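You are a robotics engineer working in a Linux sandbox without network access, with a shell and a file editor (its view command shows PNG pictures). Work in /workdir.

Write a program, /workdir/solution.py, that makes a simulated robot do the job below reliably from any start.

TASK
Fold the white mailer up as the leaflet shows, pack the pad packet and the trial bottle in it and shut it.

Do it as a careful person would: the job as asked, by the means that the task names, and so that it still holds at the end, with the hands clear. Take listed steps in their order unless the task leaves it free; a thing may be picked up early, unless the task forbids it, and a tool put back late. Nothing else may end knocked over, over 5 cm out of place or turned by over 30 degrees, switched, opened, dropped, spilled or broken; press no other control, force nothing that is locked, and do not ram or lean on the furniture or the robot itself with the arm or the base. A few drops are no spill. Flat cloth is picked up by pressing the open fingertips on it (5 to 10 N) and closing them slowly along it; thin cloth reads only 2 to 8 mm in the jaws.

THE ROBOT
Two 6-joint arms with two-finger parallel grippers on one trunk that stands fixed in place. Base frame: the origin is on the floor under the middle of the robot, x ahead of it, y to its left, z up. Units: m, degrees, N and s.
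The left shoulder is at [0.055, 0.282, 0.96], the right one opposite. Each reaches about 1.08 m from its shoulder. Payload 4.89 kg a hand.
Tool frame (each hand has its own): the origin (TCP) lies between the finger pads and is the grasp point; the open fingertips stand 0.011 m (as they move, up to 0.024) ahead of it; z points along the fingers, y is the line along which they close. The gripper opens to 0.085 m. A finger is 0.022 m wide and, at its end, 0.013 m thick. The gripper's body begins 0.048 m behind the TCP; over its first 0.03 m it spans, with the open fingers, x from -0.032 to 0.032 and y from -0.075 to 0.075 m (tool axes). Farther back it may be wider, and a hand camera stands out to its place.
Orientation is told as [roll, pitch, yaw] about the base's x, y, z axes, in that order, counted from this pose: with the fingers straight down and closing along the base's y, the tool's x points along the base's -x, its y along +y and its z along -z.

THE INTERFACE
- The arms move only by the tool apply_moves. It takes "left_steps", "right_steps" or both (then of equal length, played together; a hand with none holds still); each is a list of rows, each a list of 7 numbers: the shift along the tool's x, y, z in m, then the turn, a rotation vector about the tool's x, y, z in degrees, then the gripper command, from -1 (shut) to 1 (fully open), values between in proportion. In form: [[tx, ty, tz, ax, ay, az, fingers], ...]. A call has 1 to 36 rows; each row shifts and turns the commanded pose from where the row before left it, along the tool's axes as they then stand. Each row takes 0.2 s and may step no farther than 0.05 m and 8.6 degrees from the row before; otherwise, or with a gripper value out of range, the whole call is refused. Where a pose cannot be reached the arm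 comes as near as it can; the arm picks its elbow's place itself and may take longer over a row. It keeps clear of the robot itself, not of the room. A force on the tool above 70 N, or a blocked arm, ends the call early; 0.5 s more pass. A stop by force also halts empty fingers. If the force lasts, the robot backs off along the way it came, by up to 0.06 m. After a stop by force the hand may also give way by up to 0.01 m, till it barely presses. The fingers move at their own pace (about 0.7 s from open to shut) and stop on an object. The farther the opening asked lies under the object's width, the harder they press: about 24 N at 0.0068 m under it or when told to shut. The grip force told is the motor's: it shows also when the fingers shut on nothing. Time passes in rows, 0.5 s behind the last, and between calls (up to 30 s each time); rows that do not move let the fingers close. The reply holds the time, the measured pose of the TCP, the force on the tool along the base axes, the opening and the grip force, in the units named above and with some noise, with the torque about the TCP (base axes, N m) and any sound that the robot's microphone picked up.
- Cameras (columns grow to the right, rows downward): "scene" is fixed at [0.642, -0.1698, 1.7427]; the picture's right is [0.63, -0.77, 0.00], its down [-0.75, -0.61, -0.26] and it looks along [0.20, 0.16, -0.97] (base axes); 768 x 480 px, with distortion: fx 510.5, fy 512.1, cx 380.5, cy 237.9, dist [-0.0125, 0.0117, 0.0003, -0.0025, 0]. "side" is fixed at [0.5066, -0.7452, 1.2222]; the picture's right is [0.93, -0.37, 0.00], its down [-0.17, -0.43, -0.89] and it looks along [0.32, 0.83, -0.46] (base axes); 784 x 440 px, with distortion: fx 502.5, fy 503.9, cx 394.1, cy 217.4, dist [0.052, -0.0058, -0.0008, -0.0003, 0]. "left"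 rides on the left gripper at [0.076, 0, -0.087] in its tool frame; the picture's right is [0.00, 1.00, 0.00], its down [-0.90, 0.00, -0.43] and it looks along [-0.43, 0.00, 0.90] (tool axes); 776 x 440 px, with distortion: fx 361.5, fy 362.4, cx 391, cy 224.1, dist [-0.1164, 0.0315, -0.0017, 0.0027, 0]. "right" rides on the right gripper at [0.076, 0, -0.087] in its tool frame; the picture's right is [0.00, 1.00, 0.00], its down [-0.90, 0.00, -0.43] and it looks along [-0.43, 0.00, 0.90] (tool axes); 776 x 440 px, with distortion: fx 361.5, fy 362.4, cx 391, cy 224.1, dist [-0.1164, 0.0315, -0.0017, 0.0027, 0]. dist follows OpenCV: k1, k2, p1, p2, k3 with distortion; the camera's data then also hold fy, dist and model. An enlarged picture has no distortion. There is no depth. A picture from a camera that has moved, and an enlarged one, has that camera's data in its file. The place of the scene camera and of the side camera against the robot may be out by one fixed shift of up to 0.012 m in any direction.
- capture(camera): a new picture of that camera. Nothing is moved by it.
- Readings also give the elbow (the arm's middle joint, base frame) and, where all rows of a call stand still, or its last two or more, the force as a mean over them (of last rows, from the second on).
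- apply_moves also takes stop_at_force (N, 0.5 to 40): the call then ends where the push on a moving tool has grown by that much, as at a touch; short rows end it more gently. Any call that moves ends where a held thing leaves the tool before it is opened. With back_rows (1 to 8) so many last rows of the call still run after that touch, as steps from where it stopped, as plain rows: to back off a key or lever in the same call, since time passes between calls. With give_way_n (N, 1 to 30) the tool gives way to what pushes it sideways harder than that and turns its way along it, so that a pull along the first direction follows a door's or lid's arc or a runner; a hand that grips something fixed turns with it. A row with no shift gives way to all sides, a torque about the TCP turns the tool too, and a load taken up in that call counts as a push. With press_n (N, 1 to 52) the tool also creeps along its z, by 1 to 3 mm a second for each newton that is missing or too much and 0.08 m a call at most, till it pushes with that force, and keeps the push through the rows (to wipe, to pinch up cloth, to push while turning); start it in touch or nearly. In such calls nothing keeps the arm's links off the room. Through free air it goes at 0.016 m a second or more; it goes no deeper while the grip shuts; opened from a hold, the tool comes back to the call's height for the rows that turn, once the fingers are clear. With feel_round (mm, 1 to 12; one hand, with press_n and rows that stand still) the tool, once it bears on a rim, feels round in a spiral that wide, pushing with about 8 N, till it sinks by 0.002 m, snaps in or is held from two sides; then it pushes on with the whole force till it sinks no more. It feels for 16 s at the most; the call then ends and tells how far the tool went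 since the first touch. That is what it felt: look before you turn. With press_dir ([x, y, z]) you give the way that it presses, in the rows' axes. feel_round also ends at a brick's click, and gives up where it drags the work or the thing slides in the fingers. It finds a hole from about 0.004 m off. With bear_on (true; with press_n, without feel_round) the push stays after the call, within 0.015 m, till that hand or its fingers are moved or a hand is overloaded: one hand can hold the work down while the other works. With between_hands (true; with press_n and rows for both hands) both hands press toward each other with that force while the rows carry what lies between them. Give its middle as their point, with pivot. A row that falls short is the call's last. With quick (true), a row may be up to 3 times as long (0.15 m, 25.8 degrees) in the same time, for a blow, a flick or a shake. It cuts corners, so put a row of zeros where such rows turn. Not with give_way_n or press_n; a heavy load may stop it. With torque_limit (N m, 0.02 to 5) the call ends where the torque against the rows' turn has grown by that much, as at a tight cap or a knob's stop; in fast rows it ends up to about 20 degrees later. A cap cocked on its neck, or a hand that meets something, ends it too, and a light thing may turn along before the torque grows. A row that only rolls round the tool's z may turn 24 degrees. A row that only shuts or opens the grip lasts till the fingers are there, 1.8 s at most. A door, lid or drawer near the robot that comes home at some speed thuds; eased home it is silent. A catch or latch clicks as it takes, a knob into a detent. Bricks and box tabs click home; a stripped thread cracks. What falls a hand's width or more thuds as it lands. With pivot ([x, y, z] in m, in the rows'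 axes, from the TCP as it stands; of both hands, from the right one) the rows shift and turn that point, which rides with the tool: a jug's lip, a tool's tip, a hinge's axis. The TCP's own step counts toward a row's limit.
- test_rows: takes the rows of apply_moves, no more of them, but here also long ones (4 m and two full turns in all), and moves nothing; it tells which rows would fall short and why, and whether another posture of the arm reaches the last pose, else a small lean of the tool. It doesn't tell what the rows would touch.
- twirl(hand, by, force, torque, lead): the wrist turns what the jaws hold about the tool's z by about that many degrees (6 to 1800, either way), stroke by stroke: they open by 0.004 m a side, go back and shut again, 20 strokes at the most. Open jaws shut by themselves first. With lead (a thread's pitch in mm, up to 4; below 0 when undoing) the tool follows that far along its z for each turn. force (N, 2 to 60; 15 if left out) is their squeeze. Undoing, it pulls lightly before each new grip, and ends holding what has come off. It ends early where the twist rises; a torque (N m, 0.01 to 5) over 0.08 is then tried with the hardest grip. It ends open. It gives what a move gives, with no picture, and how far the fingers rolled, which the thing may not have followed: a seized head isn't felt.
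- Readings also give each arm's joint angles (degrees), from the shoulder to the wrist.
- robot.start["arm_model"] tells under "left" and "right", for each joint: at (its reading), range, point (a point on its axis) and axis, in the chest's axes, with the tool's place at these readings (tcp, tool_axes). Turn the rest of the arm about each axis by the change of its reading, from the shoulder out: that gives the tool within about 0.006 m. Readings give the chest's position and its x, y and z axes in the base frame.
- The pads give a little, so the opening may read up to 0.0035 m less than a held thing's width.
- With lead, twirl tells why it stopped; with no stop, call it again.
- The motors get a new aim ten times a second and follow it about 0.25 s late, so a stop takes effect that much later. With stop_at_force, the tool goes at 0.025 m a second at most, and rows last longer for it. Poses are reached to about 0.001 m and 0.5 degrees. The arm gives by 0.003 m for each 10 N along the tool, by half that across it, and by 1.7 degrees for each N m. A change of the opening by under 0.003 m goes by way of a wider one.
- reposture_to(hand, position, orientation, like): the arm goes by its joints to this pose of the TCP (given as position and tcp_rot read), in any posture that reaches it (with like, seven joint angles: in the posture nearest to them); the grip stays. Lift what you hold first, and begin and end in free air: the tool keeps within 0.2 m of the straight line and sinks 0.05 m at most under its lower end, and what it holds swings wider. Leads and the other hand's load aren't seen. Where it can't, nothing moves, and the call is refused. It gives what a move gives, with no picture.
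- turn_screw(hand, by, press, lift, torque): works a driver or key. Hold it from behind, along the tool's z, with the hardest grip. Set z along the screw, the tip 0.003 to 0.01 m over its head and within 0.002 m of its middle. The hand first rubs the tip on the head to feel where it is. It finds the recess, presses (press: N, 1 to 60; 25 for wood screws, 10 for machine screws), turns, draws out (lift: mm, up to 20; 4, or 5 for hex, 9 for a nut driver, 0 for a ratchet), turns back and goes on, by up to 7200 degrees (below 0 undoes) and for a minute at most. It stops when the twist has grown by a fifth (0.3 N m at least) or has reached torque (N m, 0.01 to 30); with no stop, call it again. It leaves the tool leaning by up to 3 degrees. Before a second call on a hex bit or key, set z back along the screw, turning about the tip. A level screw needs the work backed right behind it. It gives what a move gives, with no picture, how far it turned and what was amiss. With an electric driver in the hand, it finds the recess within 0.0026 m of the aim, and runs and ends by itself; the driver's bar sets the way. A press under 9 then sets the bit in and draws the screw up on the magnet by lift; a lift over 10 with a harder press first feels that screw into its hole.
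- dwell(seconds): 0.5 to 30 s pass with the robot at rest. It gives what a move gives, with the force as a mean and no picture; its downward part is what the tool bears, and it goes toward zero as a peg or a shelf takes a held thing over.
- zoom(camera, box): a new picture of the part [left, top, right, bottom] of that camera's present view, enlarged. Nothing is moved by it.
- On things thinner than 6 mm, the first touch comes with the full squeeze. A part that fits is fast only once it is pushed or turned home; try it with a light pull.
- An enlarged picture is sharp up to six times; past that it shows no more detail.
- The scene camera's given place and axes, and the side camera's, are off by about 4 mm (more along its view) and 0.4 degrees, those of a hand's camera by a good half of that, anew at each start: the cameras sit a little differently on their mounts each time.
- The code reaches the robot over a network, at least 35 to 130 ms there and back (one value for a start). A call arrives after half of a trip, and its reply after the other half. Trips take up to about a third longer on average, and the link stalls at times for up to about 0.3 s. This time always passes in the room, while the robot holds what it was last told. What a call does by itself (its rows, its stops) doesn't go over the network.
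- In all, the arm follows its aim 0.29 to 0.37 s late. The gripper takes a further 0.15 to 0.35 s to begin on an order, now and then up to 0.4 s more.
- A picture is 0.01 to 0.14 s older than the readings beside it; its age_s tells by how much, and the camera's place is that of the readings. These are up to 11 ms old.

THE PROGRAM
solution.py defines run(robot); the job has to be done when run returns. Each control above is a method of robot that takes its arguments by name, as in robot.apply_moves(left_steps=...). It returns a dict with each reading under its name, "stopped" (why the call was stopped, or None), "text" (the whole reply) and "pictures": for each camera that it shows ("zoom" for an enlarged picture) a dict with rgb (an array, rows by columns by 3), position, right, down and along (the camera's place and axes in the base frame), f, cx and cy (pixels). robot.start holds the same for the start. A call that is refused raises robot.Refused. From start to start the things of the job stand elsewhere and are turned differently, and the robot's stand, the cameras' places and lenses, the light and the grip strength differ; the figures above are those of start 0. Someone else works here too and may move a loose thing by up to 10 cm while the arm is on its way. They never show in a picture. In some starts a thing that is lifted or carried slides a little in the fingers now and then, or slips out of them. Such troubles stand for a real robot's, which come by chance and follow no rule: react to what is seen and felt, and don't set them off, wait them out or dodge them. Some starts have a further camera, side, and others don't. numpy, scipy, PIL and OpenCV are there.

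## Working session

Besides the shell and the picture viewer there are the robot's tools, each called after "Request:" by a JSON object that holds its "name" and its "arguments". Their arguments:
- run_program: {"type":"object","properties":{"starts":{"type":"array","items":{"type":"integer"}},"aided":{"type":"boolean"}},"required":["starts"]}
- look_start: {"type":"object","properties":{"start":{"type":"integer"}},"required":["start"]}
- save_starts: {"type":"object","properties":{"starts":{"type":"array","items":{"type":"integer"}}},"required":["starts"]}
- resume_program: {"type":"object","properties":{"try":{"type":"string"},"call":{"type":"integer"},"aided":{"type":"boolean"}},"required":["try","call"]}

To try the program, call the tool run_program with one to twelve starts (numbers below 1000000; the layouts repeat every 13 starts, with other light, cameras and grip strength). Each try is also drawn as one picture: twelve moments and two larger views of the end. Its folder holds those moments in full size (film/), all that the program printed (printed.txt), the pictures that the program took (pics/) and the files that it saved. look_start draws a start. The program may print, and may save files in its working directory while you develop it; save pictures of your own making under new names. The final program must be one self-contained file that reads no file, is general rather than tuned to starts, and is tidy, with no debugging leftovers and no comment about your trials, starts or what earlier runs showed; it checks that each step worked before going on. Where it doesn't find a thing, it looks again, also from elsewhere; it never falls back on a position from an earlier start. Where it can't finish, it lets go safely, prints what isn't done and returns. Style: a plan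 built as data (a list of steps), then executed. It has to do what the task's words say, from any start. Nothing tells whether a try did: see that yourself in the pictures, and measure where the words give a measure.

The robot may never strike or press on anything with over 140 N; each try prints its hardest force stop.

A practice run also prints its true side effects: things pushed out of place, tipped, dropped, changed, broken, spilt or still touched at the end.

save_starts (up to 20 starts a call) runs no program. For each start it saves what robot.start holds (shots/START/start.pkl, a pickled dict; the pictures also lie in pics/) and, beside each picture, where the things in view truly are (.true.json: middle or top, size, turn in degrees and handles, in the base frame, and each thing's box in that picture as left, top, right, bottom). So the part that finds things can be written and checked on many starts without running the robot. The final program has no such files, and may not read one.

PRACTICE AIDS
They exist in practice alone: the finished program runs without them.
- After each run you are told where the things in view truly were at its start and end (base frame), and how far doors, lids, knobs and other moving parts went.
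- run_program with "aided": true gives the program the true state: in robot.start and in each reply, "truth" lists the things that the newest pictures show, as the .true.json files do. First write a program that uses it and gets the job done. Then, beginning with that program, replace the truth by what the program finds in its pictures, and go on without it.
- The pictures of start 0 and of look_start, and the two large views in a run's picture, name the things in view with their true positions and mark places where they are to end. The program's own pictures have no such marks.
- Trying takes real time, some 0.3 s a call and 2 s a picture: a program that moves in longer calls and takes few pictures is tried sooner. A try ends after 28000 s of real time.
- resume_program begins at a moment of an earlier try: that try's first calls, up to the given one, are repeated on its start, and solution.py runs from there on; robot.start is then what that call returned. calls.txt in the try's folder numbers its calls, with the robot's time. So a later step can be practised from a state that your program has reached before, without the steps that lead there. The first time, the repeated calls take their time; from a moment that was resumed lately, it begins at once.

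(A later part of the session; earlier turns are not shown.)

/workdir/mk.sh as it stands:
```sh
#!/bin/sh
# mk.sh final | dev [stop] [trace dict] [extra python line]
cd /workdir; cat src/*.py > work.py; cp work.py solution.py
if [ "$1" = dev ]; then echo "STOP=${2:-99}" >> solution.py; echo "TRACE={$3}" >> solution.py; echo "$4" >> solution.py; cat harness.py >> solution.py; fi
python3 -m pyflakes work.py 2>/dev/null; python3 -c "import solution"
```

```bash
cd /workdir && cp -r src src_v67 && ./mk.sh final && cp solution.py solution_v67.py && cat src/a_base.py src/b_vision.py src/c_arms.py
```

```text
"""Fold a mailer from its flat blank, pack two things in it and shut it.

Lengths are in mm and angles in degrees. Moves at the mailer are given in its own
frame: u to its right, v from the front wall toward the lid, z up from the table.
"""
import re
from collections import namedtuple
from itertools import chain

import cv2
import numpy as np
from scipy.spatial.transform import Rotation

SIDE = {"left": -1, "right": 1}
OTHER = {"left": "right", "right": "left"}
UP = np.array([0.0, 0.0, 1.0])


class Trouble(Exception):
    """A step did not come out as it should."""


# ---------------------------------------------------------------- geometry

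def vec(*values):
    return np.array(values, float)


def cos(angle):
    return np.cos(np.radians(angle))


def sin(angle):
    return np.sin(np.radians(angle))


def unit(vector):
    return np.asarray(vector, float) / np.linalg.norm(vector)


def turn(axis, angle):
    return Rotation.from_rotvec(unit(axis) * np.radians(angle)).as_matrix()


def wrap(angle):
    return (angle + 180) % 360 - 180


def span(first, last, step):
    """Evenly spaced values from first to last, at most step apart."""
    return np.linspace(first, last, int(np.ceil(abs(last - first) / step)) + 1)


def fingertip_lead(width):
    """How far the fingertips stand ahead of the TCP; the fingers swing on links."""
    return np.sqrt(57.5 ** 2 - (width / 2 - 5.7) ** 2) - 33


class Pose(namedtuple("Pose", "point axes width")):
    """A hand's TCP, its tool axes (columns) and its opening."""

    def moved(self, shift):
        return self._replace(point=self.point + shift)

    def raised(self, height):
        return self.moved(UP * height)

    def backed(self, distance):
        return self.moved(-self.axes[:, 2] * distance)

    def opened(self, width):
        return self._replace(width=width)

    def swung(self, pivot, rotation):
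        return Pose(pivot + rotation @ (self.point - pivot), rotation @ self.axes, self.width)


class Frame:
    """A frame placed in the base frame; it lies level until it is swung."""

    def __init__(self, x, y, z, yaw):
        self.origin, self.yaw, self.axes = vec(x, y, z), yaw, turn(UP, yaw)

    def swung(self, pivot, rotation):
        frame = Frame(*(pivot + rotation @ (self.origin - pivot)), self.yaw)
        frame.axes = rotation @ self.axes
        return frame

    def point(self, local):
        return self.origin + np.asarray(local, float) @ self.axes.T

    def local(self, point):
        return (point - self.origin) @ self.axes

    def way(self, *local):
        return self.axes @ vec(*local)

    def carried(self, pose, place):
        """Where a pose comes to lie when this frame is taken to another place."""
        return Pose(place.point(self.local(pose.point)), place.axes @ self.axes.T @ pose.axes, pose.width)

    def pose(self, tip, along=(0, 0, -1), camera=(0, -1, 0), width=0, offset=(0, 0, 0)):
        """The pose with the fingertips' middle (plus offset, in tool axes) at tip."""
        z = unit(along)
        y = unit(np.cross(z, camera))
        axes = self.axes @ np.column_stack([np.cross(y, z), y, z])
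        return Pose(self.point(tip) - axes @ (UP * fingertip_lead(width) + offset), axes, width)


# ---------------------------------------------------------------- the mailer

CARD = 1.5
HALF_WIDTH, HALF_DEPTH, WALL_HEIGHT, LID_DEPTH = 85.5, 53.5, 63.9, 104.8
FRONT_HALF, LID_HALF = 83.4, 77.5
BALANCE_POINT = vec(0, 56, 0)
GOODS = {"pad packet": (80, 55), "trial bottle": (95, 46)}
GOODS_HEIGHT = 20
GRIP_HEIGHT, GRIP_OFFSET = 10.5, 14

Panel = namedtuple("Panel", "parent hinge axis outline")


def oblong(u0, u1, v0, v1):
    return [(u0, v0), (u1, v0), (u1, v1), (u0, v1)]


def arc(u, v, radius, first, last):
    return [(u + radius * cos(a), v + radius * sin(a)) for a in span(first, last, 22.5)]


def blank_panels():
    """The panels of the flat blank, each after the one it hangs on."""
    ear = [(83.4, 55), (129, 55), (133, 59), (133, 100), (108, 113.7), (83.4, 115.5)]
    wing = [(77.5, 120), (88, 121.5), (98, 126), (108, 133), (121, 147), (133.3, 163),
            (133.3, 197.5), (77.5, 217)]
    inner = [(154.8, 51.5), (216.5, 48.2), (216.5, 38), (217.9, 37.9), (217.9, 19.1), (216.5, 19)]
    front = [(83.4, -117.2), (83.4, -53.5), (-83.4, -53.5), (-83.4, -117.2)] + arc(0, -117.2, 10.5, 180, 0)
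    flap = [(-73.3, 222.2), (73.3, 222.2)] + arc(51.3, 258.5, 22, 0, 90) + arc(-51.3, 258.5, 22, 90, 180)
    panels = {
        "base": Panel(None, None, None, oblong(-85.5, 85.5, -53.5, 53.5)),
        "front wall": Panel("base", (0, -53.5, 0), (-1, 0, 0), front),
        "back wall": Panel("base", (0, 53.5, 0), (1, 0, 0), oblong(-83.4, 83.4, 53.5, 117.4)),
        "lid": Panel("back wall", (0, 117.4, 0), (1, 0, 0), oblong(-77.5, 77.5, 117.4, 222.2)),
        "flap": Panel("lid", (0, 222.2, 0), (1, 0, 0), flap),
    }
    for side, s in SIDE.items():
        for name, parent, outline in (
                ("front ear", "front wall", [(u, -v) for u, v in ear]),
                ("back ear", "back wall", ear),
                ("wing", "lid", wing),
                ("outer wall", "base", oblong(85.5, 149.9, -54.3, 54.3)),
                ("wall top", f"{side} outer wall", oblong(149.9, 154.8, -52, 52)),
                ("inner wall", f"{side} wall top", inner + [(u, -v) for u, v in inner[::-1]])):
            panels[f"{side} {name}"] = Panel(
                parent, (s * outline[0][0], 0, 0), (0, -s, 0), [(s * u, v) for u, v in outline])
    return panels


def rim_of(outline, spacing=4):
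    """Points along an outline, and the outward normal at each."""
    corners = np.array([(u, v, 0.0) for u, v in outline])
    if cv2.contourArea(corners[:, :2].astype(np.float32), True) < 0:
        corners = corners[::-1]
    points, normals = [], []
    for a, b in zip(corners, np.roll(corners, -1, 0)):
        count = int(np.ceil(np.linalg.norm(b - a) / spacing))
        points += [a + (b - a) * (i + 0.5) / count for i in range(count)]
        normals += [unit(np.cross(b - a, UP))] * count
    return np.array(points), np.array(normals)


PANELS = blank_panels()
RIMS = {name: rim_of(panel.outline) for name, panel in PANELS.items()}


def frame_of(state):
    return Frame(state["x"], state["y"], state["z"], state["yaw"])


def shift_between(a, b):
    """How far a side wall's crease lies apart in two states, at most."""
    creases = [(-HALF_WIDTH, 0, 0), (HALF_WIDTH, 0, 0)]
    return np.linalg.norm(frame_of(a).point(creases) - frame_of(b).point(creases), axis=1).max()


def place_panels(state):
    """Each panel's (rotation, shift) for a state: the mailer's place and its hinge angles."""
    frame = frame_of(state)
    placed = {"base": (frame.axes, frame.point(UP * CARD / 2))}
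    for name, panel in PANELS.items():
        if panel.parent:
            axes, shift = placed[panel.parent]
            if state.get(name):
                fold = turn(panel.axis, state[name])
                axes, shift = axes @ fold, shift + axes @ (panel.hinge - fold @ panel.hinge)
            placed[name] = axes, shift
    return placed


# ---------------------------------------------------------------- seeing

TABLE_GUESS = 740
MAP_CORNER, MAP_CELL, MAP_SHAPE = vec(300, -760), 2, (520, 760)


class Picture:
    """A camera picture, with maps of what looks like the table and what like paper."""

    def __init__(self, camera, data):
        self.camera, self.data = camera, data
        self.place = np.array(data["position"]) * 1000
        self.axes = np.array([data["right"], data["down"], data["along"]], float)
        rgb = cv2.GaussianBlur(np.asarray(data["rgb"], np.float32), (0, 0), 0.7)
        warmth = np.log((rgb[..., 0] + 2) / (rgb[..., 2] + 2))
        self.coolness = cv2.GaussianBlur(-warmth, (0, 0), 1)
        warmest = np.percentile(warmth[rgb[..., 0] > 50], 92)
        brown = np.clip((warmth - warmest + 0.5) / 0.3, 0, 1) * (rgb[..., 2] < 245)
        table = np.median(rgb[(brown > 0.9) & (rgb[..., 0] > 35)], 0)
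        red, self.light = rgb[..., 0] / table[0], rgb[..., 2] / table[2]
        self.brown = (brown * (red > 0.26)).astype(np.float32)
        self.paper = (1 - self.brown) * np.clip((self.light - 1) / 0.6, 0, 1)
        self.backdrop = np.maximum(red > 0.45, brown * (red > 0.11)).astype(np.float32)

    def project(self, points, state):
        """Pixels of base-frame points; the state holds each camera's mounting error."""
        error = vec(*(state.get((self.camera, i), 0) for i in range(6)))
        local = (points - self.place) @ self.axes.T - error[:3]
        local = local - np.cross(np.radians(error[3:]), local)
        depth = np.maximum(local[..., 2], 1)
        x, y = np.clip(local[..., 0] / depth, -2, 2), np.clip(local[..., 1] / depth, -2, 2)
        k1, k2, p1, p2, k3 = self.data.get("dist", np.zeros(5))
        r = x * x + y * y
        bend = 1 + r * (k1 + r * (k2 + r * k3))
        x, y = (x * bend + 2 * p1 * x * y + p2 * (r + 2 * x * x),
                y * bend + p1 * (r + 2 * y * y) + 2 * p2 * x * y)
        return np.stack([self.data["cx"] + self.data["f"] * x,
                         self.data["cy"] + self.data.get("fy", self.data["f"]) * y], -1)

    def scale(self, points):
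        """Pixels per mm at these points."""
        return self.data["f"] / np.linalg.norm(points - self.place, axis=-1)

    def shows(self, pixels, margin=4):
        return ((pixels > margin) & (pixels < vec(*self.light.shape[::-1]) - 1 - margin)).all(-1)

    @staticmethod
    def sample(layer, pixels):
        grid = pixels.reshape(len(pixels), -1, 2).astype(np.float32)
        return cv2.remap(layer, grid, None, cv2.INTER_LINEAR).reshape(pixels.shape[:-1])

    def from_above(self, layer, height, state):
        """A layer laid out on a level map at that height; rows run along x, columns along y."""
        cells = MAP_CORNER + np.moveaxis(np.indices(MAP_SHAPE), 0, -1) * MAP_CELL
        return self.sample(layer, self.project(np.dstack([cells, np.full(MAP_SHAPE, height)]), state))

    def find_steps(self, layer, pixels, normals, reach):
        """Along each normal, where the layer drops most steeply, and by how much."""
        offsets = np.arange(-np.ceil(reach) - 2, np.ceil(reach) + 2.1, 0.5)
        profile = self.sample(layer, pixels[:, None] + normals[:, None] * offsets[:, None])
        drop = profile[:, :-4] - profile[:, 4:]
        best = drop[:, 1:-1].argmax(1) + 1
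        before, peak, after = (drop[np.arange(len(best)), best + i] for i in (-1, 0, 1))
        finer = np.clip((after - before) / np.maximum(4 * peak - 2 * before - 2 * after, 1e-6), -0.5, 0.5)
        return pixels + normals * (offsets[best + 2] + finer / 2)[:, None], peak


def rim_points(picture, placed):
    """The rims of all panels, on the faces that the camera sees, and their outward normals."""
    points, normals = [], []
    for name, (axes, shift) in placed.items():
        face = axes[:, 2] * np.sign((picture.place - shift) @ axes[:, 2]) * CARD / 2
        points.append(RIMS[name][0] @ axes.T + shift + face)
        normals.append(RIMS[name][1] @ axes.T)
    return np.concatenate(points), np.concatenate(normals)


RIM_OWNER = np.concatenate([[name] * len(RIMS[name][0]) for name in PANELS])


def fill_panels(shape, pixels):
    """A mask of the panels, given the pixel of each rim point."""
    mask = np.zeros(shape, np.float32)
    for name in PANELS:
        cv2.fillPoly(mask, [np.round(pixels[RIM_OWNER == name] * 8).astype(np.int32)], 1, shift=3)
    return mask


def silhouette(picture, state):
    return fill_panels(picture.light.shape, picture.project(rim_points(picture, place_panels(state))[0], state))


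def match_outline(picture, state, reach):
    """Pair the mailer's expected silhouette with paper edges within reach (mm).

    Gives the rim points' indices, the edges' pixels and normals, and which of them were found.
    """
    points, outward = rim_points(picture, place_panels(state))
    pixels = picture.project(points, state)
    tangent = np.concatenate([np.gradient(pixels[RIM_OWNER == name], axis=0) for name in PANELS])
    normals = tangent[:, ::-1] * (1, -1) / (np.linalg.norm(tangent, axis=1)[:, None] + 1e-9)
    normals *= np.sign(((picture.project(points + outward, state) - pixels) * normals).sum(1))[:, None]
    cover = fill_panels(picture.light.shape, pixels)
    index = np.flatnonzero(picture.shows(pixels, 8)
                           & (picture.sample(cover, pixels + 3 * normals) < 0.01)
                           & (picture.sample(cover, pixels + 6 * normals) < 0.01)
                           & (picture.sample(cover, pixels - 3 * normals) > 0.99))
    if not len(index):
        return index, np.zeros((0, 2)), np.zeros((0, 2)), np.zeros(0, bool)
    pixels, normals = pixels[index], normals[index]
    reach = max(2, reach * np.median(picture.scale(points[index])))

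    def beside(layer, edges, distance):
        return picture.sample(layer, edges + distance * normals)

    edges, drop = picture.find_steps(picture.light, pixels, normals, reach)
    lit = ((drop > 0.15) & (beside(picture.backdrop, edges, 4) > 0.8)
           & (beside(picture.brown, edges, -3) < 0.6) & (beside(picture.light, edges, -3) > 0.8))
    # Paper in shade is no lighter than the table, and differs from it only in hue.
    hues = picture.find_steps(picture.coolness, pixels, normals, reach)[0]
    shaded = ((beside(picture.coolness, hues, -4) - beside(picture.coolness, hues, 4) > 0.12)
              & (beside(picture.brown, hues, 5) > 0.8) & (abs(beside(picture.light, hues, -4) - 0.9) < 0.35))
    edges[shaded] = hues[shaded]
    return index, edges, normals, (lit | shaded) & picture.shows(edges)


def fit_mailer(pictures, state, spread, reaches=(10, 5, 2.5, 1.5)):
    """Fit the state's entries named in spread (their expected errors) to the pictures.

    Gives the new state and the share of the expected silhouette that the pictures bear out.
    """
    prior, sigma = vec(*(state.get(key, 0) for key in spread)), vec(*spread.values())
    values = prior

    def misses(values):
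        trial = {**state, **dict(zip(spread, values))}
        placed = place_panels(trial)
        return np.concatenate([
            ((picture.project(rim_points(picture, placed)[0][index], trial) - edges) * normals).sum(1)[found]
            for picture, (index, edges, normals, found) in zip(pictures, matches)])

    for reach in reaches:
        matches = [match_outline(picture, state, reach) for picture in pictures]
        soft = 0.3 + reach / 5
        for _ in range(3):
            miss = misses(values)
            slope = np.column_stack([misses(values + step) - miss for step in np.diag(sigma) * 0.01]) * 100
            weighted = slope.T / (1 + (miss / soft) ** 2)
            values = values - sigma * np.linalg.solve(
                weighted @ slope + np.eye(len(sigma)), weighted @ miss + (values - prior) / sigma)
        state = {**state, **dict(zip(spread, values))}
    expected = sum(len(match[0]) for match in matches)
    return state, (abs(misses(values)) < 1.5).sum() / max(expected, 60)


def search_mailer(picture, state, yaws):
    """The place and the yaw at which the mailer's silhouette fits the paper in a picture best."""
    cell, radius, border = 2 * MAP_CELL, 70, 24
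    evidence = np.pad(picture.from_above(picture.paper - picture.brown, state["z"], state)[::2, ::2], border)
    best = (-np.inf,)
    for yaw in yaws:
        trial = {**state, "yaw": yaw}
        middle = frame_of(trial).point(BALANCE_POINT)
        points = rim_points(picture, place_panels(trial))[0] - picture.place
        cast = picture.place + points * (middle[2] - picture.place[2]) / points[:, 2:]
        shape = fill_panels((2 * radius + 1,) * 2, (cast - middle)[:, 1::-1] / cell + radius)
        ring = cv2.dilate(shape, np.ones((11, 11))) - shape
        score = cv2.matchTemplate(evidence, shape / shape.sum() - ring / ring.sum(), cv2.TM_CCORR)
        spot = MAP_CORNER + (vec(*np.unravel_index(score.argmax(), score.shape)) + radius - border) * cell
        best = max(best, (score.max(), yaw, *(spot - middle[:2] + (state["x"], state["y"]))))
    return {**state, "yaw": best[1], "x": best[2], "y": best[3]}


def paper_share(picture, state, angles, edge):
    """How much of the table (beyond x = edge) paper hides where panels would stick out at these hinge angles."""
    extra = silhouette(picture, {**state, **angles}) > cv2.dilate(silhouette(picture, state), np.ones((7, 7)))
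    beyond = int((edge - MAP_CORNER[0]) / MAP_CELL) + 5
    paper, table = (picture.from_above(layer * extra, state["z"], state)[beyond:].sum()
                    for layer in (picture.paper, picture.brown))
    return paper / max(paper + table, 1)


def detail_inside(picture, state, hand):
    """How much fine detail shows in that hand's half of the open box. Its bare floor has next to none."""
    spots = [(SIDE[hand] * u, v, GOODS_HEIGHT) for u in span(12, 60, 2) for v in span(-36, 36, 2)]
    detail = abs(picture.light / cv2.GaussianBlur(picture.light + 1e-3, (0, 0), 4) - 1)
    return picture.sample(detail, picture.project(frame_of(state).point(spots), state)).mean()


def held_ends(picture, state, pose):
    """How far a held thing stands out from the fingers' middle, toward the hand's camera and away from it."""
    distances, ends = span(10, 80, 0.5), []
    for way, height in ((1, 3), (-1, GOODS_HEIGHT - 3)):
        depth = fingertip_lead(pose.width) + GRIP_HEIGHT - height
        line = pose.point + np.array([(way * distance, 0, depth) for distance in distances]) @ pose.axes.T
        ends.append(distances[np.argmax(picture.sample(picture.brown, picture.project(line, state)) > 0.5)])
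    return ends


def find_edge(pictures, state):
    """The table's front edge: its x at y = 0 and its slant. None if too little of it shows."""
    steps = 0
    for picture in pictures:
        behind, before = (cv2.blur(picture.from_above(layer, state["z"], state), (1, 5))
                          for layer in (picture.brown, 1 - picture.brown))
        steps = steps + np.roll(behind, -3, 0) * np.roll(before, 3, 0)
    best = (0,)
    for slant in span(-8, 8, 0.5):
        slope = np.tan(np.radians(slant))
        shear = np.array([[1, 0, 0], [slope, 1, slope * MAP_CORNER[1] / MAP_CELL]])
        lengths = cv2.warpAffine(steps, shear, MAP_SHAPE[::-1]).sum(1) * MAP_CELL
        best = max(best, (lengths.max(), MAP_CORNER[0] + lengths.argmax() * MAP_CELL, slant))
    return best[1:] if best[0] > 250 else None


def find_goods(picture, state):
    """The things to be packed that lie free on the table, by name, each as a frame with u along it."""
    height = state["z"] + GOODS_HEIGHT / 2
    known = np.maximum(picture.brown, cv2.dilate(silhouette(picture, state), np.ones((5, 5))))
    table = picture.from_above(known, height, state)
    things = cv2.morphologyEx((table < 0.5).astype(np.uint8), cv2.MORPH_OPEN, np.ones((3, 3)))
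    found = {}
    for contour in cv2.findContours(things, cv2.RETR_LIST, cv2.CHAIN_APPROX_NONE)[0]:
        cells = contour[:, 0, ::-1]
        if not 2500 < cv2.contourArea(contour) * MAP_CELL ** 2 < 9000 or cv2.contourArea(contour, True) > 0:
            continue
        points = np.column_stack([MAP_CORNER + cells * MAP_CELL, np.full(len(cells), height)])
        _, (a, b), yaw = cv2.minAreaRect(points[:, :2].astype(np.float32))
        frame = Frame(0, 0, state["z"], yaw if a > b else yaw + 90)
        bounds = np.percentile(frame.local(points), (3, 97), axis=0)
        sight = bounds - frame.local(picture.place)
        bounds += vec(1, -1)[:, None] * (abs(sight / sight[:, 2:]) * GOODS_HEIGHT * 0.35 - MAP_CELL / 2)
        middle, size = frame.point(bounds.mean(0)), (bounds[1] - bounds[0])[:2]
        misfit, name = min((np.linalg.norm(size - wanted), name) for name, wanted in GOODS.items())
        if misfit < found.get(name, (14,))[0]:
            found[name] = misfit, Frame(*middle[:2], state["z"], frame.yaw)
    return {name: frame for name, (_, frame) in found.items()}


# ---------------------------------------------------------------- the arms

FINGERS_DOWN = np.diag([-1.0, 1.0, -1.0])
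FULL_OPENING = 85
ROWS_PER_CALL = 36
STIFFNESS = 2.7  # N per mm that an arm gives


def untwisted(along):
    """The tool axes that result from leaning the fingers from straight down to this direction."""
    lean = np.arccos(np.clip(-along[2], -1, 1))
    return Rotation.from_rotvec(np.cross(-UP, along) / np.sinc(lean / np.pi)).as_matrix() @ FINGERS_DOWN


def twist_of(hand, axes):
    """The tool's twist about its fingers, counted within the range of the last joint."""
    x, y, _ = untwisted(axes[:, 2]).T @ axes[:, 0]
    middle = -35 * SIDE[hand]
    return middle + wrap(np.degrees(np.arctan2(y, x)) - middle)


def rotation_between(a, b):
    return np.degrees(Rotation.from_matrix(a.T @ b).as_rotvec())


def between(hand, a, b, step, bend):
    """Poses from a to b, at most step and bend apart."""
    count = max(1, int(np.ceil(np.linalg.norm(b.point - a.point) / step)))
    twists = twist_of(hand, a.axes), twist_of(hand, b.axes)
    while True:
        shares = np.linspace(0, 1, count + 1)
        axes = [untwisted(unit((1 - k) * a.axes[:, 2] + k * b.axes[:, 2]))
                @ turn(UP, np.interp(k, (0, 1), twists)) for k in shares]
        widest = max(np.linalg.norm(rotation_between(*pair)) for pair in zip(axes, axes[1:]))
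        if widest <= bend:
            return [Pose(a.point + k * (b.point - a.point), r, b.width) for k, r in zip(shares, axes)][1:]
        count = int(np.ceil(count * widest / bend))


def from_shoulder(hand, points):
    """The level way to points from the axis of that arm's first joint."""
    return (points - vec(60, -420 * SIDE[hand], 0)) * (1, 1, 0)


def reach_of(hand, points):
    return np.linalg.norm(from_shoulder(hand, points), axis=-1)


class Arms:
    """Moves the hands through poses and keeps the latest readings."""

    def __init__(self, robot):
        self.robot, self.reading, self.heard = robot, robot.start, ""
        self.aim = {hand: self.measured(hand) for hand in SIDE}
        self.aim_weight = dict.fromkeys(SIDE, 50)

    def measured(self, hand):
        turned = Rotation.from_euler("xyz", self.reading[f"{hand}_tcp_rot"], degrees=True)
        return Pose(vec(*self.reading[f"{hand}_position"]) * 1000, turned.as_matrix() @ FINGERS_DOWN,
                    self.width(hand))

    def width(self, hand):
        return self.reading[f"{hand}_width"] * 1000

    def force(self, hand):
        return vec(*self.reading[f"{hand}_ft_force"])

    def wait(self, seconds):
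        self.reading = self.robot.dwell(seconds=seconds)

    def capture(self, *cameras):
        return [Picture(camera, self.robot.capture(camera=camera)["pictures"][camera]) for camera in cameras]

    def move(self, hand, *poses, **options):
        return self.together({hand: poses}, **options)

    def together(self, routes, step=45, bend=8, **options):
        """Move each hand through its poses, all at once. Tell whether a touch ended the move."""
        paths = {}
        for hand, poses in routes.items():
            paths[hand] = [self.aim[hand]]
            for pose in poses:
                paths[hand] += between(hand, paths[hand][-1], pose, step, bend)
        length = max(map(len, paths.values()), default=0)
        paths = {hand: path[1:] + path[-1:] * (length - len(path)) for hand, path in paths.items()}
        for first in range(0, length - 1, ROWS_PER_CALL):
            stop = self.send({hand: path[first:first + ROWS_PER_CALL] for hand, path in paths.items()}, options)
            if stop and "held thing" in stop:
                row = first + int(re.search(r"row (\d+)", stop).group(1)) - 1
                return self.together({hand: path[row:] for hand, path in paths.items()}, step, bend, **options)
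            if stop and "stop_at_force" not in options:
                raise Trouble(f"a move was stopped: {stop}")
            if stop:
                return True
        return False

    def send(self, paths, options):
        """One call of apply_moves; gives the reason if it was stopped."""
        rows = {f"{hand}_steps": [
            [*map(float, (b.point - a.point) @ a.axes / 1000), *map(float, rotation_between(a.axes, b.axes)),
             float(np.clip(2 * b.width / FULL_OPENING - 1, -1, 1))]
            for a, b in zip([self.aim[hand]] + path, path)] for hand, path in paths.items()}
        self.reading = reply = self.robot.apply_moves(**rows, **options)
        self.heard += reply.get("heard") or ""
        short = any("out of reach" in key for key in reply)
        for hand, path in paths.items():
            self.track(hand, path[-1], short or reply["stopped"] or "press_n" in options)
        if short:
            raise Trouble("a pose is out of reach")
        return reply["stopped"]

    def track(self, hand, aim, interrupted):
        """Keep up with the commanded pose. After an interruption it is averaged anew from readings."""
        if interrupted:
            self.aim_weight[hand] = 0
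        if interrupted or np.linalg.norm(self.force(hand)) < 2.5:
            self.aim_weight[hand] += 1
            measured, gain = self.measured(hand), 1 / self.aim_weight[hand]
            nudge = Rotation.from_rotvec(np.radians(rotation_between(aim.axes, measured.axes)) * gain)
            aim = Pose(aim.point + (measured.point - aim.point) * gain, aim.axes @ nudge.as_matrix(), aim.width)
        self.aim[hand] = aim

    def grip(self, hand, width):
        """Set the opening and let the fingers get there."""
        self.move(hand, *[self.aim[hand].opened(width)] * 3)
        return self.width(hand)
```

```bash
cd /workdir && cat src/d_align.py src/e_poses.py src/g_plan.py
```

```text
# ---------------------------------------------------------------- laying the blank ready

WORK_DEPTH = 64


def pressing_spots():
    """Points (u, v, 0) well inside the blank."""
    card = np.zeros((600, 600), np.uint8)
    for panel in PANELS.values():
        cv2.fillPoly(card, [np.round(np.array(panel.outline)[:, ::-1] + 300).astype(np.int32)], 1)
    room = cv2.distanceTransform(cv2.morphologyEx(card, cv2.MORPH_CLOSE, np.ones((3, 3))), cv2.DIST_L2, 5)
    return np.array([(u, v, 0) for u in range(-175, 176, 25) for v in range(-80, 246, 25)
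                     if room[u + 300, v + 300] > 28])


def plan_drag(blank, bench, obstacles):
    """Plan one drag of the blank toward the bench's frame, by a fingertip of each hand pressed on it.

    Gives the two fingertips' paths as complex numbers in the bench's frame, or None.
    """
    def flat(points):
        local = bench.local(points)
        return local[..., 0] + 1j * local[..., 1]

    def reachable(hand, points):
        reach = reach_of(hand, bench.point(np.stack([points.real, points.imag, 0 * points.real], -1)))
        return ((reach < 890) & (points.imag > 25 - WORK_DEPTH)).all(0)

    middle = flat(blank.point(BALANCE_POINT))
    spots = flat(blank.point(pressing_spots())) - middle
    rim = flat(blank.point(np.concatenate([points[::4] for points, _ in RIMS.values()]))) - middle
    whole_turn, whole_shift = wrap(bench.yaw - blank.yaw), BALANCE_POINT[1] * 1j - middle
    turns = {np.clip(whole_turn, -limit, limit) for limit in (90, 75, 60, 45, 30, 15, 0)}
    choices = [(angle, whole_shift * share) for angle in turns for share in (1, 0.6, 0.3, 0)]
    for angle, shift in sorted(choices, key=lambda choice: -2 * abs(choice[0]) - abs(choice[1]))[:-1]:
        shares = np.linspace(0, 1, 2 + int(abs(angle) / 6 + abs(shift) / 25))[:, None]
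        spin, place = np.exp(1j * np.radians(angle) * shares), middle + shift * shares
        swept, paths = place + spin * rim, place + spin * spots
        gaps = [abs(swept - flat(obstacle)).min(1) for obstacle in obstacles] + [490 - WORK_DEPTH - swept.imag.max(1)]
        if any(gap.min() < min(70, gap[0] - 1) for gap in gaps):
            continue
        left, right = paths[:, reachable("left", paths), None], paths[:, None, reachable("right", paths)]
        slant = abs(np.angle(right - left, deg=True)).max(0)
        apart = abs(right - left)[0]
        cost = abs((left + right)[0] / 2 - middle) + abs(apart - 230) / 2 + slant
        cost[(slant > 48) | (apart < 200)] = np.inf
        if np.isfinite(cost).any():
            i, j = np.unravel_index(cost.argmin(), cost.shape)
            return left[:, i, 0], right[:, 0, j]
    return None


# ---------------------------------------------------------------- poses at the mailer

RIDGE = 6.5
LID_RESTING, LID_HALFWAY, LID_AJAR = 52, 45, 24
FLAP_UNDER = 118
CORNER = 56


def outward(hand):
    return SIDE[hand], 0, 0


def watch_pose(box, hand, v=0):
    """Above and beside the mailer, from where the hand's camera shows all of it."""
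    return box.pose((SIDE[hand] * 185, v, 245), camera=outward(hand), width=FULL_OPENING)


def front_wall_pose(box, hand, roll=0, elevation=90, u=52):
    """Pinching the front wall, with the base rolled up about its back crease."""
    s = SIDE[hand]
    crease = vec(s * u, HALF_DEPTH * (1 - 2 * cos(roll)), CARD / 2 + 2 * HALF_DEPTH * sin(roll))
    wall = vec(0, -cos(elevation), sin(elevation))
    return box.pose(crease + 30 * wall, -wall * cos(20) - vec(s * sin(20), 0, 0), outward(hand))


def back_ear_pose(box, hand, angle):
    """A fingertip low behind a back ear folded by angle, the hand leaning clear of the lid."""
    def by_angle(*values):
        return np.interp(angle, (0, 60, 100, 160), values)

    s, twist = SIDE[hand], by_angle(0, 25, 70, 90)
    ear, behind = vec(s * cos(angle), -sin(angle), 0), vec(s * sin(angle), cos(angle), 0)
    tip = (vec(s * FRONT_HALF, HALF_DEPTH, by_angle(16, 14, 10, 7))
           + by_angle(40, 38, 35, 33) * ear + by_angle(14, 14, 13, 12) * behind)
    along = -s * by_angle(0.85, 0.8, 0.45, 0.2), by_angle(0, 0.05, 0.25, 0.36), -1
    return box.pose(tip, along, (s * cos(twist), -sin(twist), 0))


def front_ear_pose(box, hand, angle):
    """A fingertip behind a front ear folded by angle, its leading corner near the ear's end."""
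    s, lever = SIDE[hand], np.interp(angle, (0, 80), (50, 33))
    ear, behind = vec(s * cos(angle), sin(angle), 0), vec(s * sin(angle), -cos(angle), 0)
    room = CARD / 2 + 11 * abs(behind[1]) + 13 * abs(behind[0])
    return box.pose(vec(s * FRONT_HALF, -HALF_DEPTH, 22) + lever * ear + room * behind, (-s * 0.15, 0, -1))


def standing_lid_pose(box, hand, angle, u):
    """A fingertip behind the wing of a lid that stands in line with the back wall at angle."""
    s = SIDE[hand]
    return box.pose((s * u, HALF_DEPTH + 125 * cos(angle) + 9, 125 * sin(angle)), (-s * 1.2, -0.1, -1), outward(hand))


def inner_finger_pose(box, hand, u, z, lean, width, v=-4, pitch=0):
    """At a side wall, by the tip of the finger nearer the middle; the hand leans outward."""
    s = SIDE[hand]
    across = vec(s * cos(lean), 0, -sin(lean))
    return box.pose(vec(s * u, v, z) + across * width / 2, (-s * sin(lean), pitch, -cos(lean)), width=width)


def outer_finger_pose(box, hand, z, lean, width):
    """At a side wall, with the outer finger's tip on the upright wall's face."""
    return inner_finger_pose(box, hand, 86.3 - width * cos(lean), z + width * sin(lean), lean, width)


def astride_pose(box, hand, u, z, lean):
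    """At a side wall: the inner fingertip at u and z, the outer one keeping the wall upright."""
    return inner_finger_pose(box, hand, u, z, lean, (86.3 - u) / cos(lean))


def backing_pose(box, hand):
    """The back of a fingertip against the back wall, near its corner."""
    s = SIDE[hand]
    return box.pose((s * (CORNER + 6), HALF_DEPTH + 12.5, 51), (-s * 1.2, -0.4, -1), outward(hand))


class Lid:
    """The lid raised by angle from shut, on a back wall that is folded up by wall."""

    def __init__(self, box, angle, wall):
        self.box, self.angle = box, angle
        self.hinge = vec(0, HALF_DEPTH + WALL_HEIGHT * cos(wall), CARD / 2 + WALL_HEIGHT * sin(wall))
        self.along, self.inward = vec(0, -cos(angle), sin(angle)), vec(0, -sin(angle), -cos(angle))

    def point(self, u, along, inward=0):
        return self.hinge + vec(u, 0, 0) + along * self.along + inward * self.inward

    def wing_pose(self, hand, fold, lever=38, along=64):
        """A fingertip on the outside of a wing folded by that angle."""
        s = SIDE[hand]
        wing = vec(s * cos(fold), 0, 0) + sin(fold) * self.inward
        outside = vec(s * sin(fold), 0, 0) - cos(fold) * self.inward
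        room = CARD / 2 + np.interp(fold, (0, 45, 90, 130), (13, 7, 2, 5))
        tip = self.point(s * LID_HALF, along) + lever * wing + room * outside - 6 * UP
        return self.box.pose(tip, (-s * cos(20), 0, -sin(20)), UP)

    def pinch_pose(self, hand, width=5.5, u=56, along=55, gap=0):
        """The jaws round the lid's side, one pad at gap from its outer face."""
        side = vec(*outward(hand))
        across = sin(3) * side + cos(3) * self.inward
        fingers = cos(35) * (sin(3) * self.inward - cos(3) * side) - sin(35) * self.along
        tip = self.point(SIDE[hand] * u, along, -CARD / 2 - gap) + across * width / 2
        return self.box.pose(tip, fingers, self.along, width)

    def flap_pose(self, hand, fold):
        """A fingertip's rounded corner on the outside of the flap folded by that angle."""
        slope, lean = self.angle - fold, np.interp(fold, (0, 40), (0, 30))
        flap, outside = vec(0, -cos(slope), sin(slope)), vec(0, sin(slope), cos(slope))
        tip = self.point(SIDE[hand] * 10, LID_DEPTH) + 30 * flap + (5 + CARD / 2) * outside
        return self.box.pose(tip, (0, sin(lean), -cos(lean)), offset=(np.interp(fold, (0, 40), (6, -6)), 0, -5))

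    def press_point(self, hand):
        return self.point(-SIDE[hand] * CORNER, LID_DEPTH - 30, -CARD / 2)

    def ridge_pose(self, hand, fold):
        """The fingertips astride the crease between lid and flap, near its far corner, with the flap
        folded by that angle. The rear one stays off the lid where the hand would have to lean back."""
        u, slope, lever = -SIDE[hand] * CORNER, self.angle - fold, np.interp(fold, (90, FLAP_UNDER), (45, 31))
        flap, outside = vec(0, -cos(slope), sin(slope)), vec(0, sin(slope), cos(slope))
        front = self.point(u, LID_DEPTH) + lever * flap + CARD / 2 * outside
        rear = self.press_point(hand)
        rear[2] = max(rear[2], front[2] + 10)
        return self.box.pose((front + rear) / 2, np.cross(rear - front, (1, 0, 0)), outward(hand),
                             np.linalg.norm(rear - front))

    def press_pose(self, hand, width=68):
        """The rear fingertip on the lid, the other one out in front of the box."""
        tip = self.press_point(hand) - vec(0, cos(28), sin(28)) * width / 2
        return self.box.pose(tip, (0, sin(28), -cos(28)), outward(hand), width)
# ---------------------------------------------------------------- the plan

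PLAN = [
    ("find the blank and the table's edge", Job.survey),
    ("calibrate the cameras", Job.calibrate),
    *[(f"put the {name} out of the way", Job.put_aside, name) for name in GOODS],
    ("lay the blank ready and grasp its front wall", Job.pinch_front_wall),
    ("raise the front and back walls", Job.raise_walls),
    ("fold the left back ear in", Job.fold_back_ear, "left"),
    ("fold the left front ear in", Job.fold_front_ear, "left"),
    ("draw the box to the table's edge", Job.slide_box, "right", TIPPING_DEPTH),
    ("fold and lock the left side wall", Job.fold_side, "left"),
    ("change hands", Job.hand_over, "right"),
    ("fold the right back ear in", Job.fold_back_ear, "right"),
    ("fold the right front ear in", Job.fold_front_ear, "right"),
    ("fold and lock the right side wall", Job.fold_side, "right"),
    ("stand the box on the table", Job.stand_box, "left"),
    *[(f"pack the {name}", Job.pack, name) for name in GOODS],
    ("stand the box square", Job.centre_box),
    ("steady the box at the right", Job.steady_box, "right"),
    ("crease the left wing", Job.crease_wing, "left"),
    ("let go of the right wall", Job.let_go, "right"),
    ("steady the box at the left", Job.steady_box, "left"),
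    ("crease the right wing", Job.crease_wing, "right"),
    ("take hold of the lid", Job.take_lid),
    ("let go of the left wall", Job.let_go, "left"),
    ("tuck the wings in", Job.tuck_wings),
    ("crease the flap", Job.crease_flap),
    ("let go of the lid", Job.release_lid),
    ("set the right wing square", Job.spread_wing),
    ("tuck the flap in", Job.tuck_flap),
    ("press the lid shut", Job.press_lid),
    ("take the hands away", Job.withdraw),
]


def run(robot):
    job = Job(robot)
    for number, (task, step, *arguments) in enumerate(PLAN):
        try:
            step(job, *arguments)
        except (Trouble, robot.Refused) as trouble:
            print(f"Could not {task}: {trouble}.")
            print("Not done:", "; ".join(entry[0] for entry in PLAN[number:]))
            try:
                job.give_up()
            except (Trouble, robot.Refused) as trouble:
                print(f"Could not take the hands away: {trouble}.")
            return
    print("The mailer is folded, packed and shut.")
```

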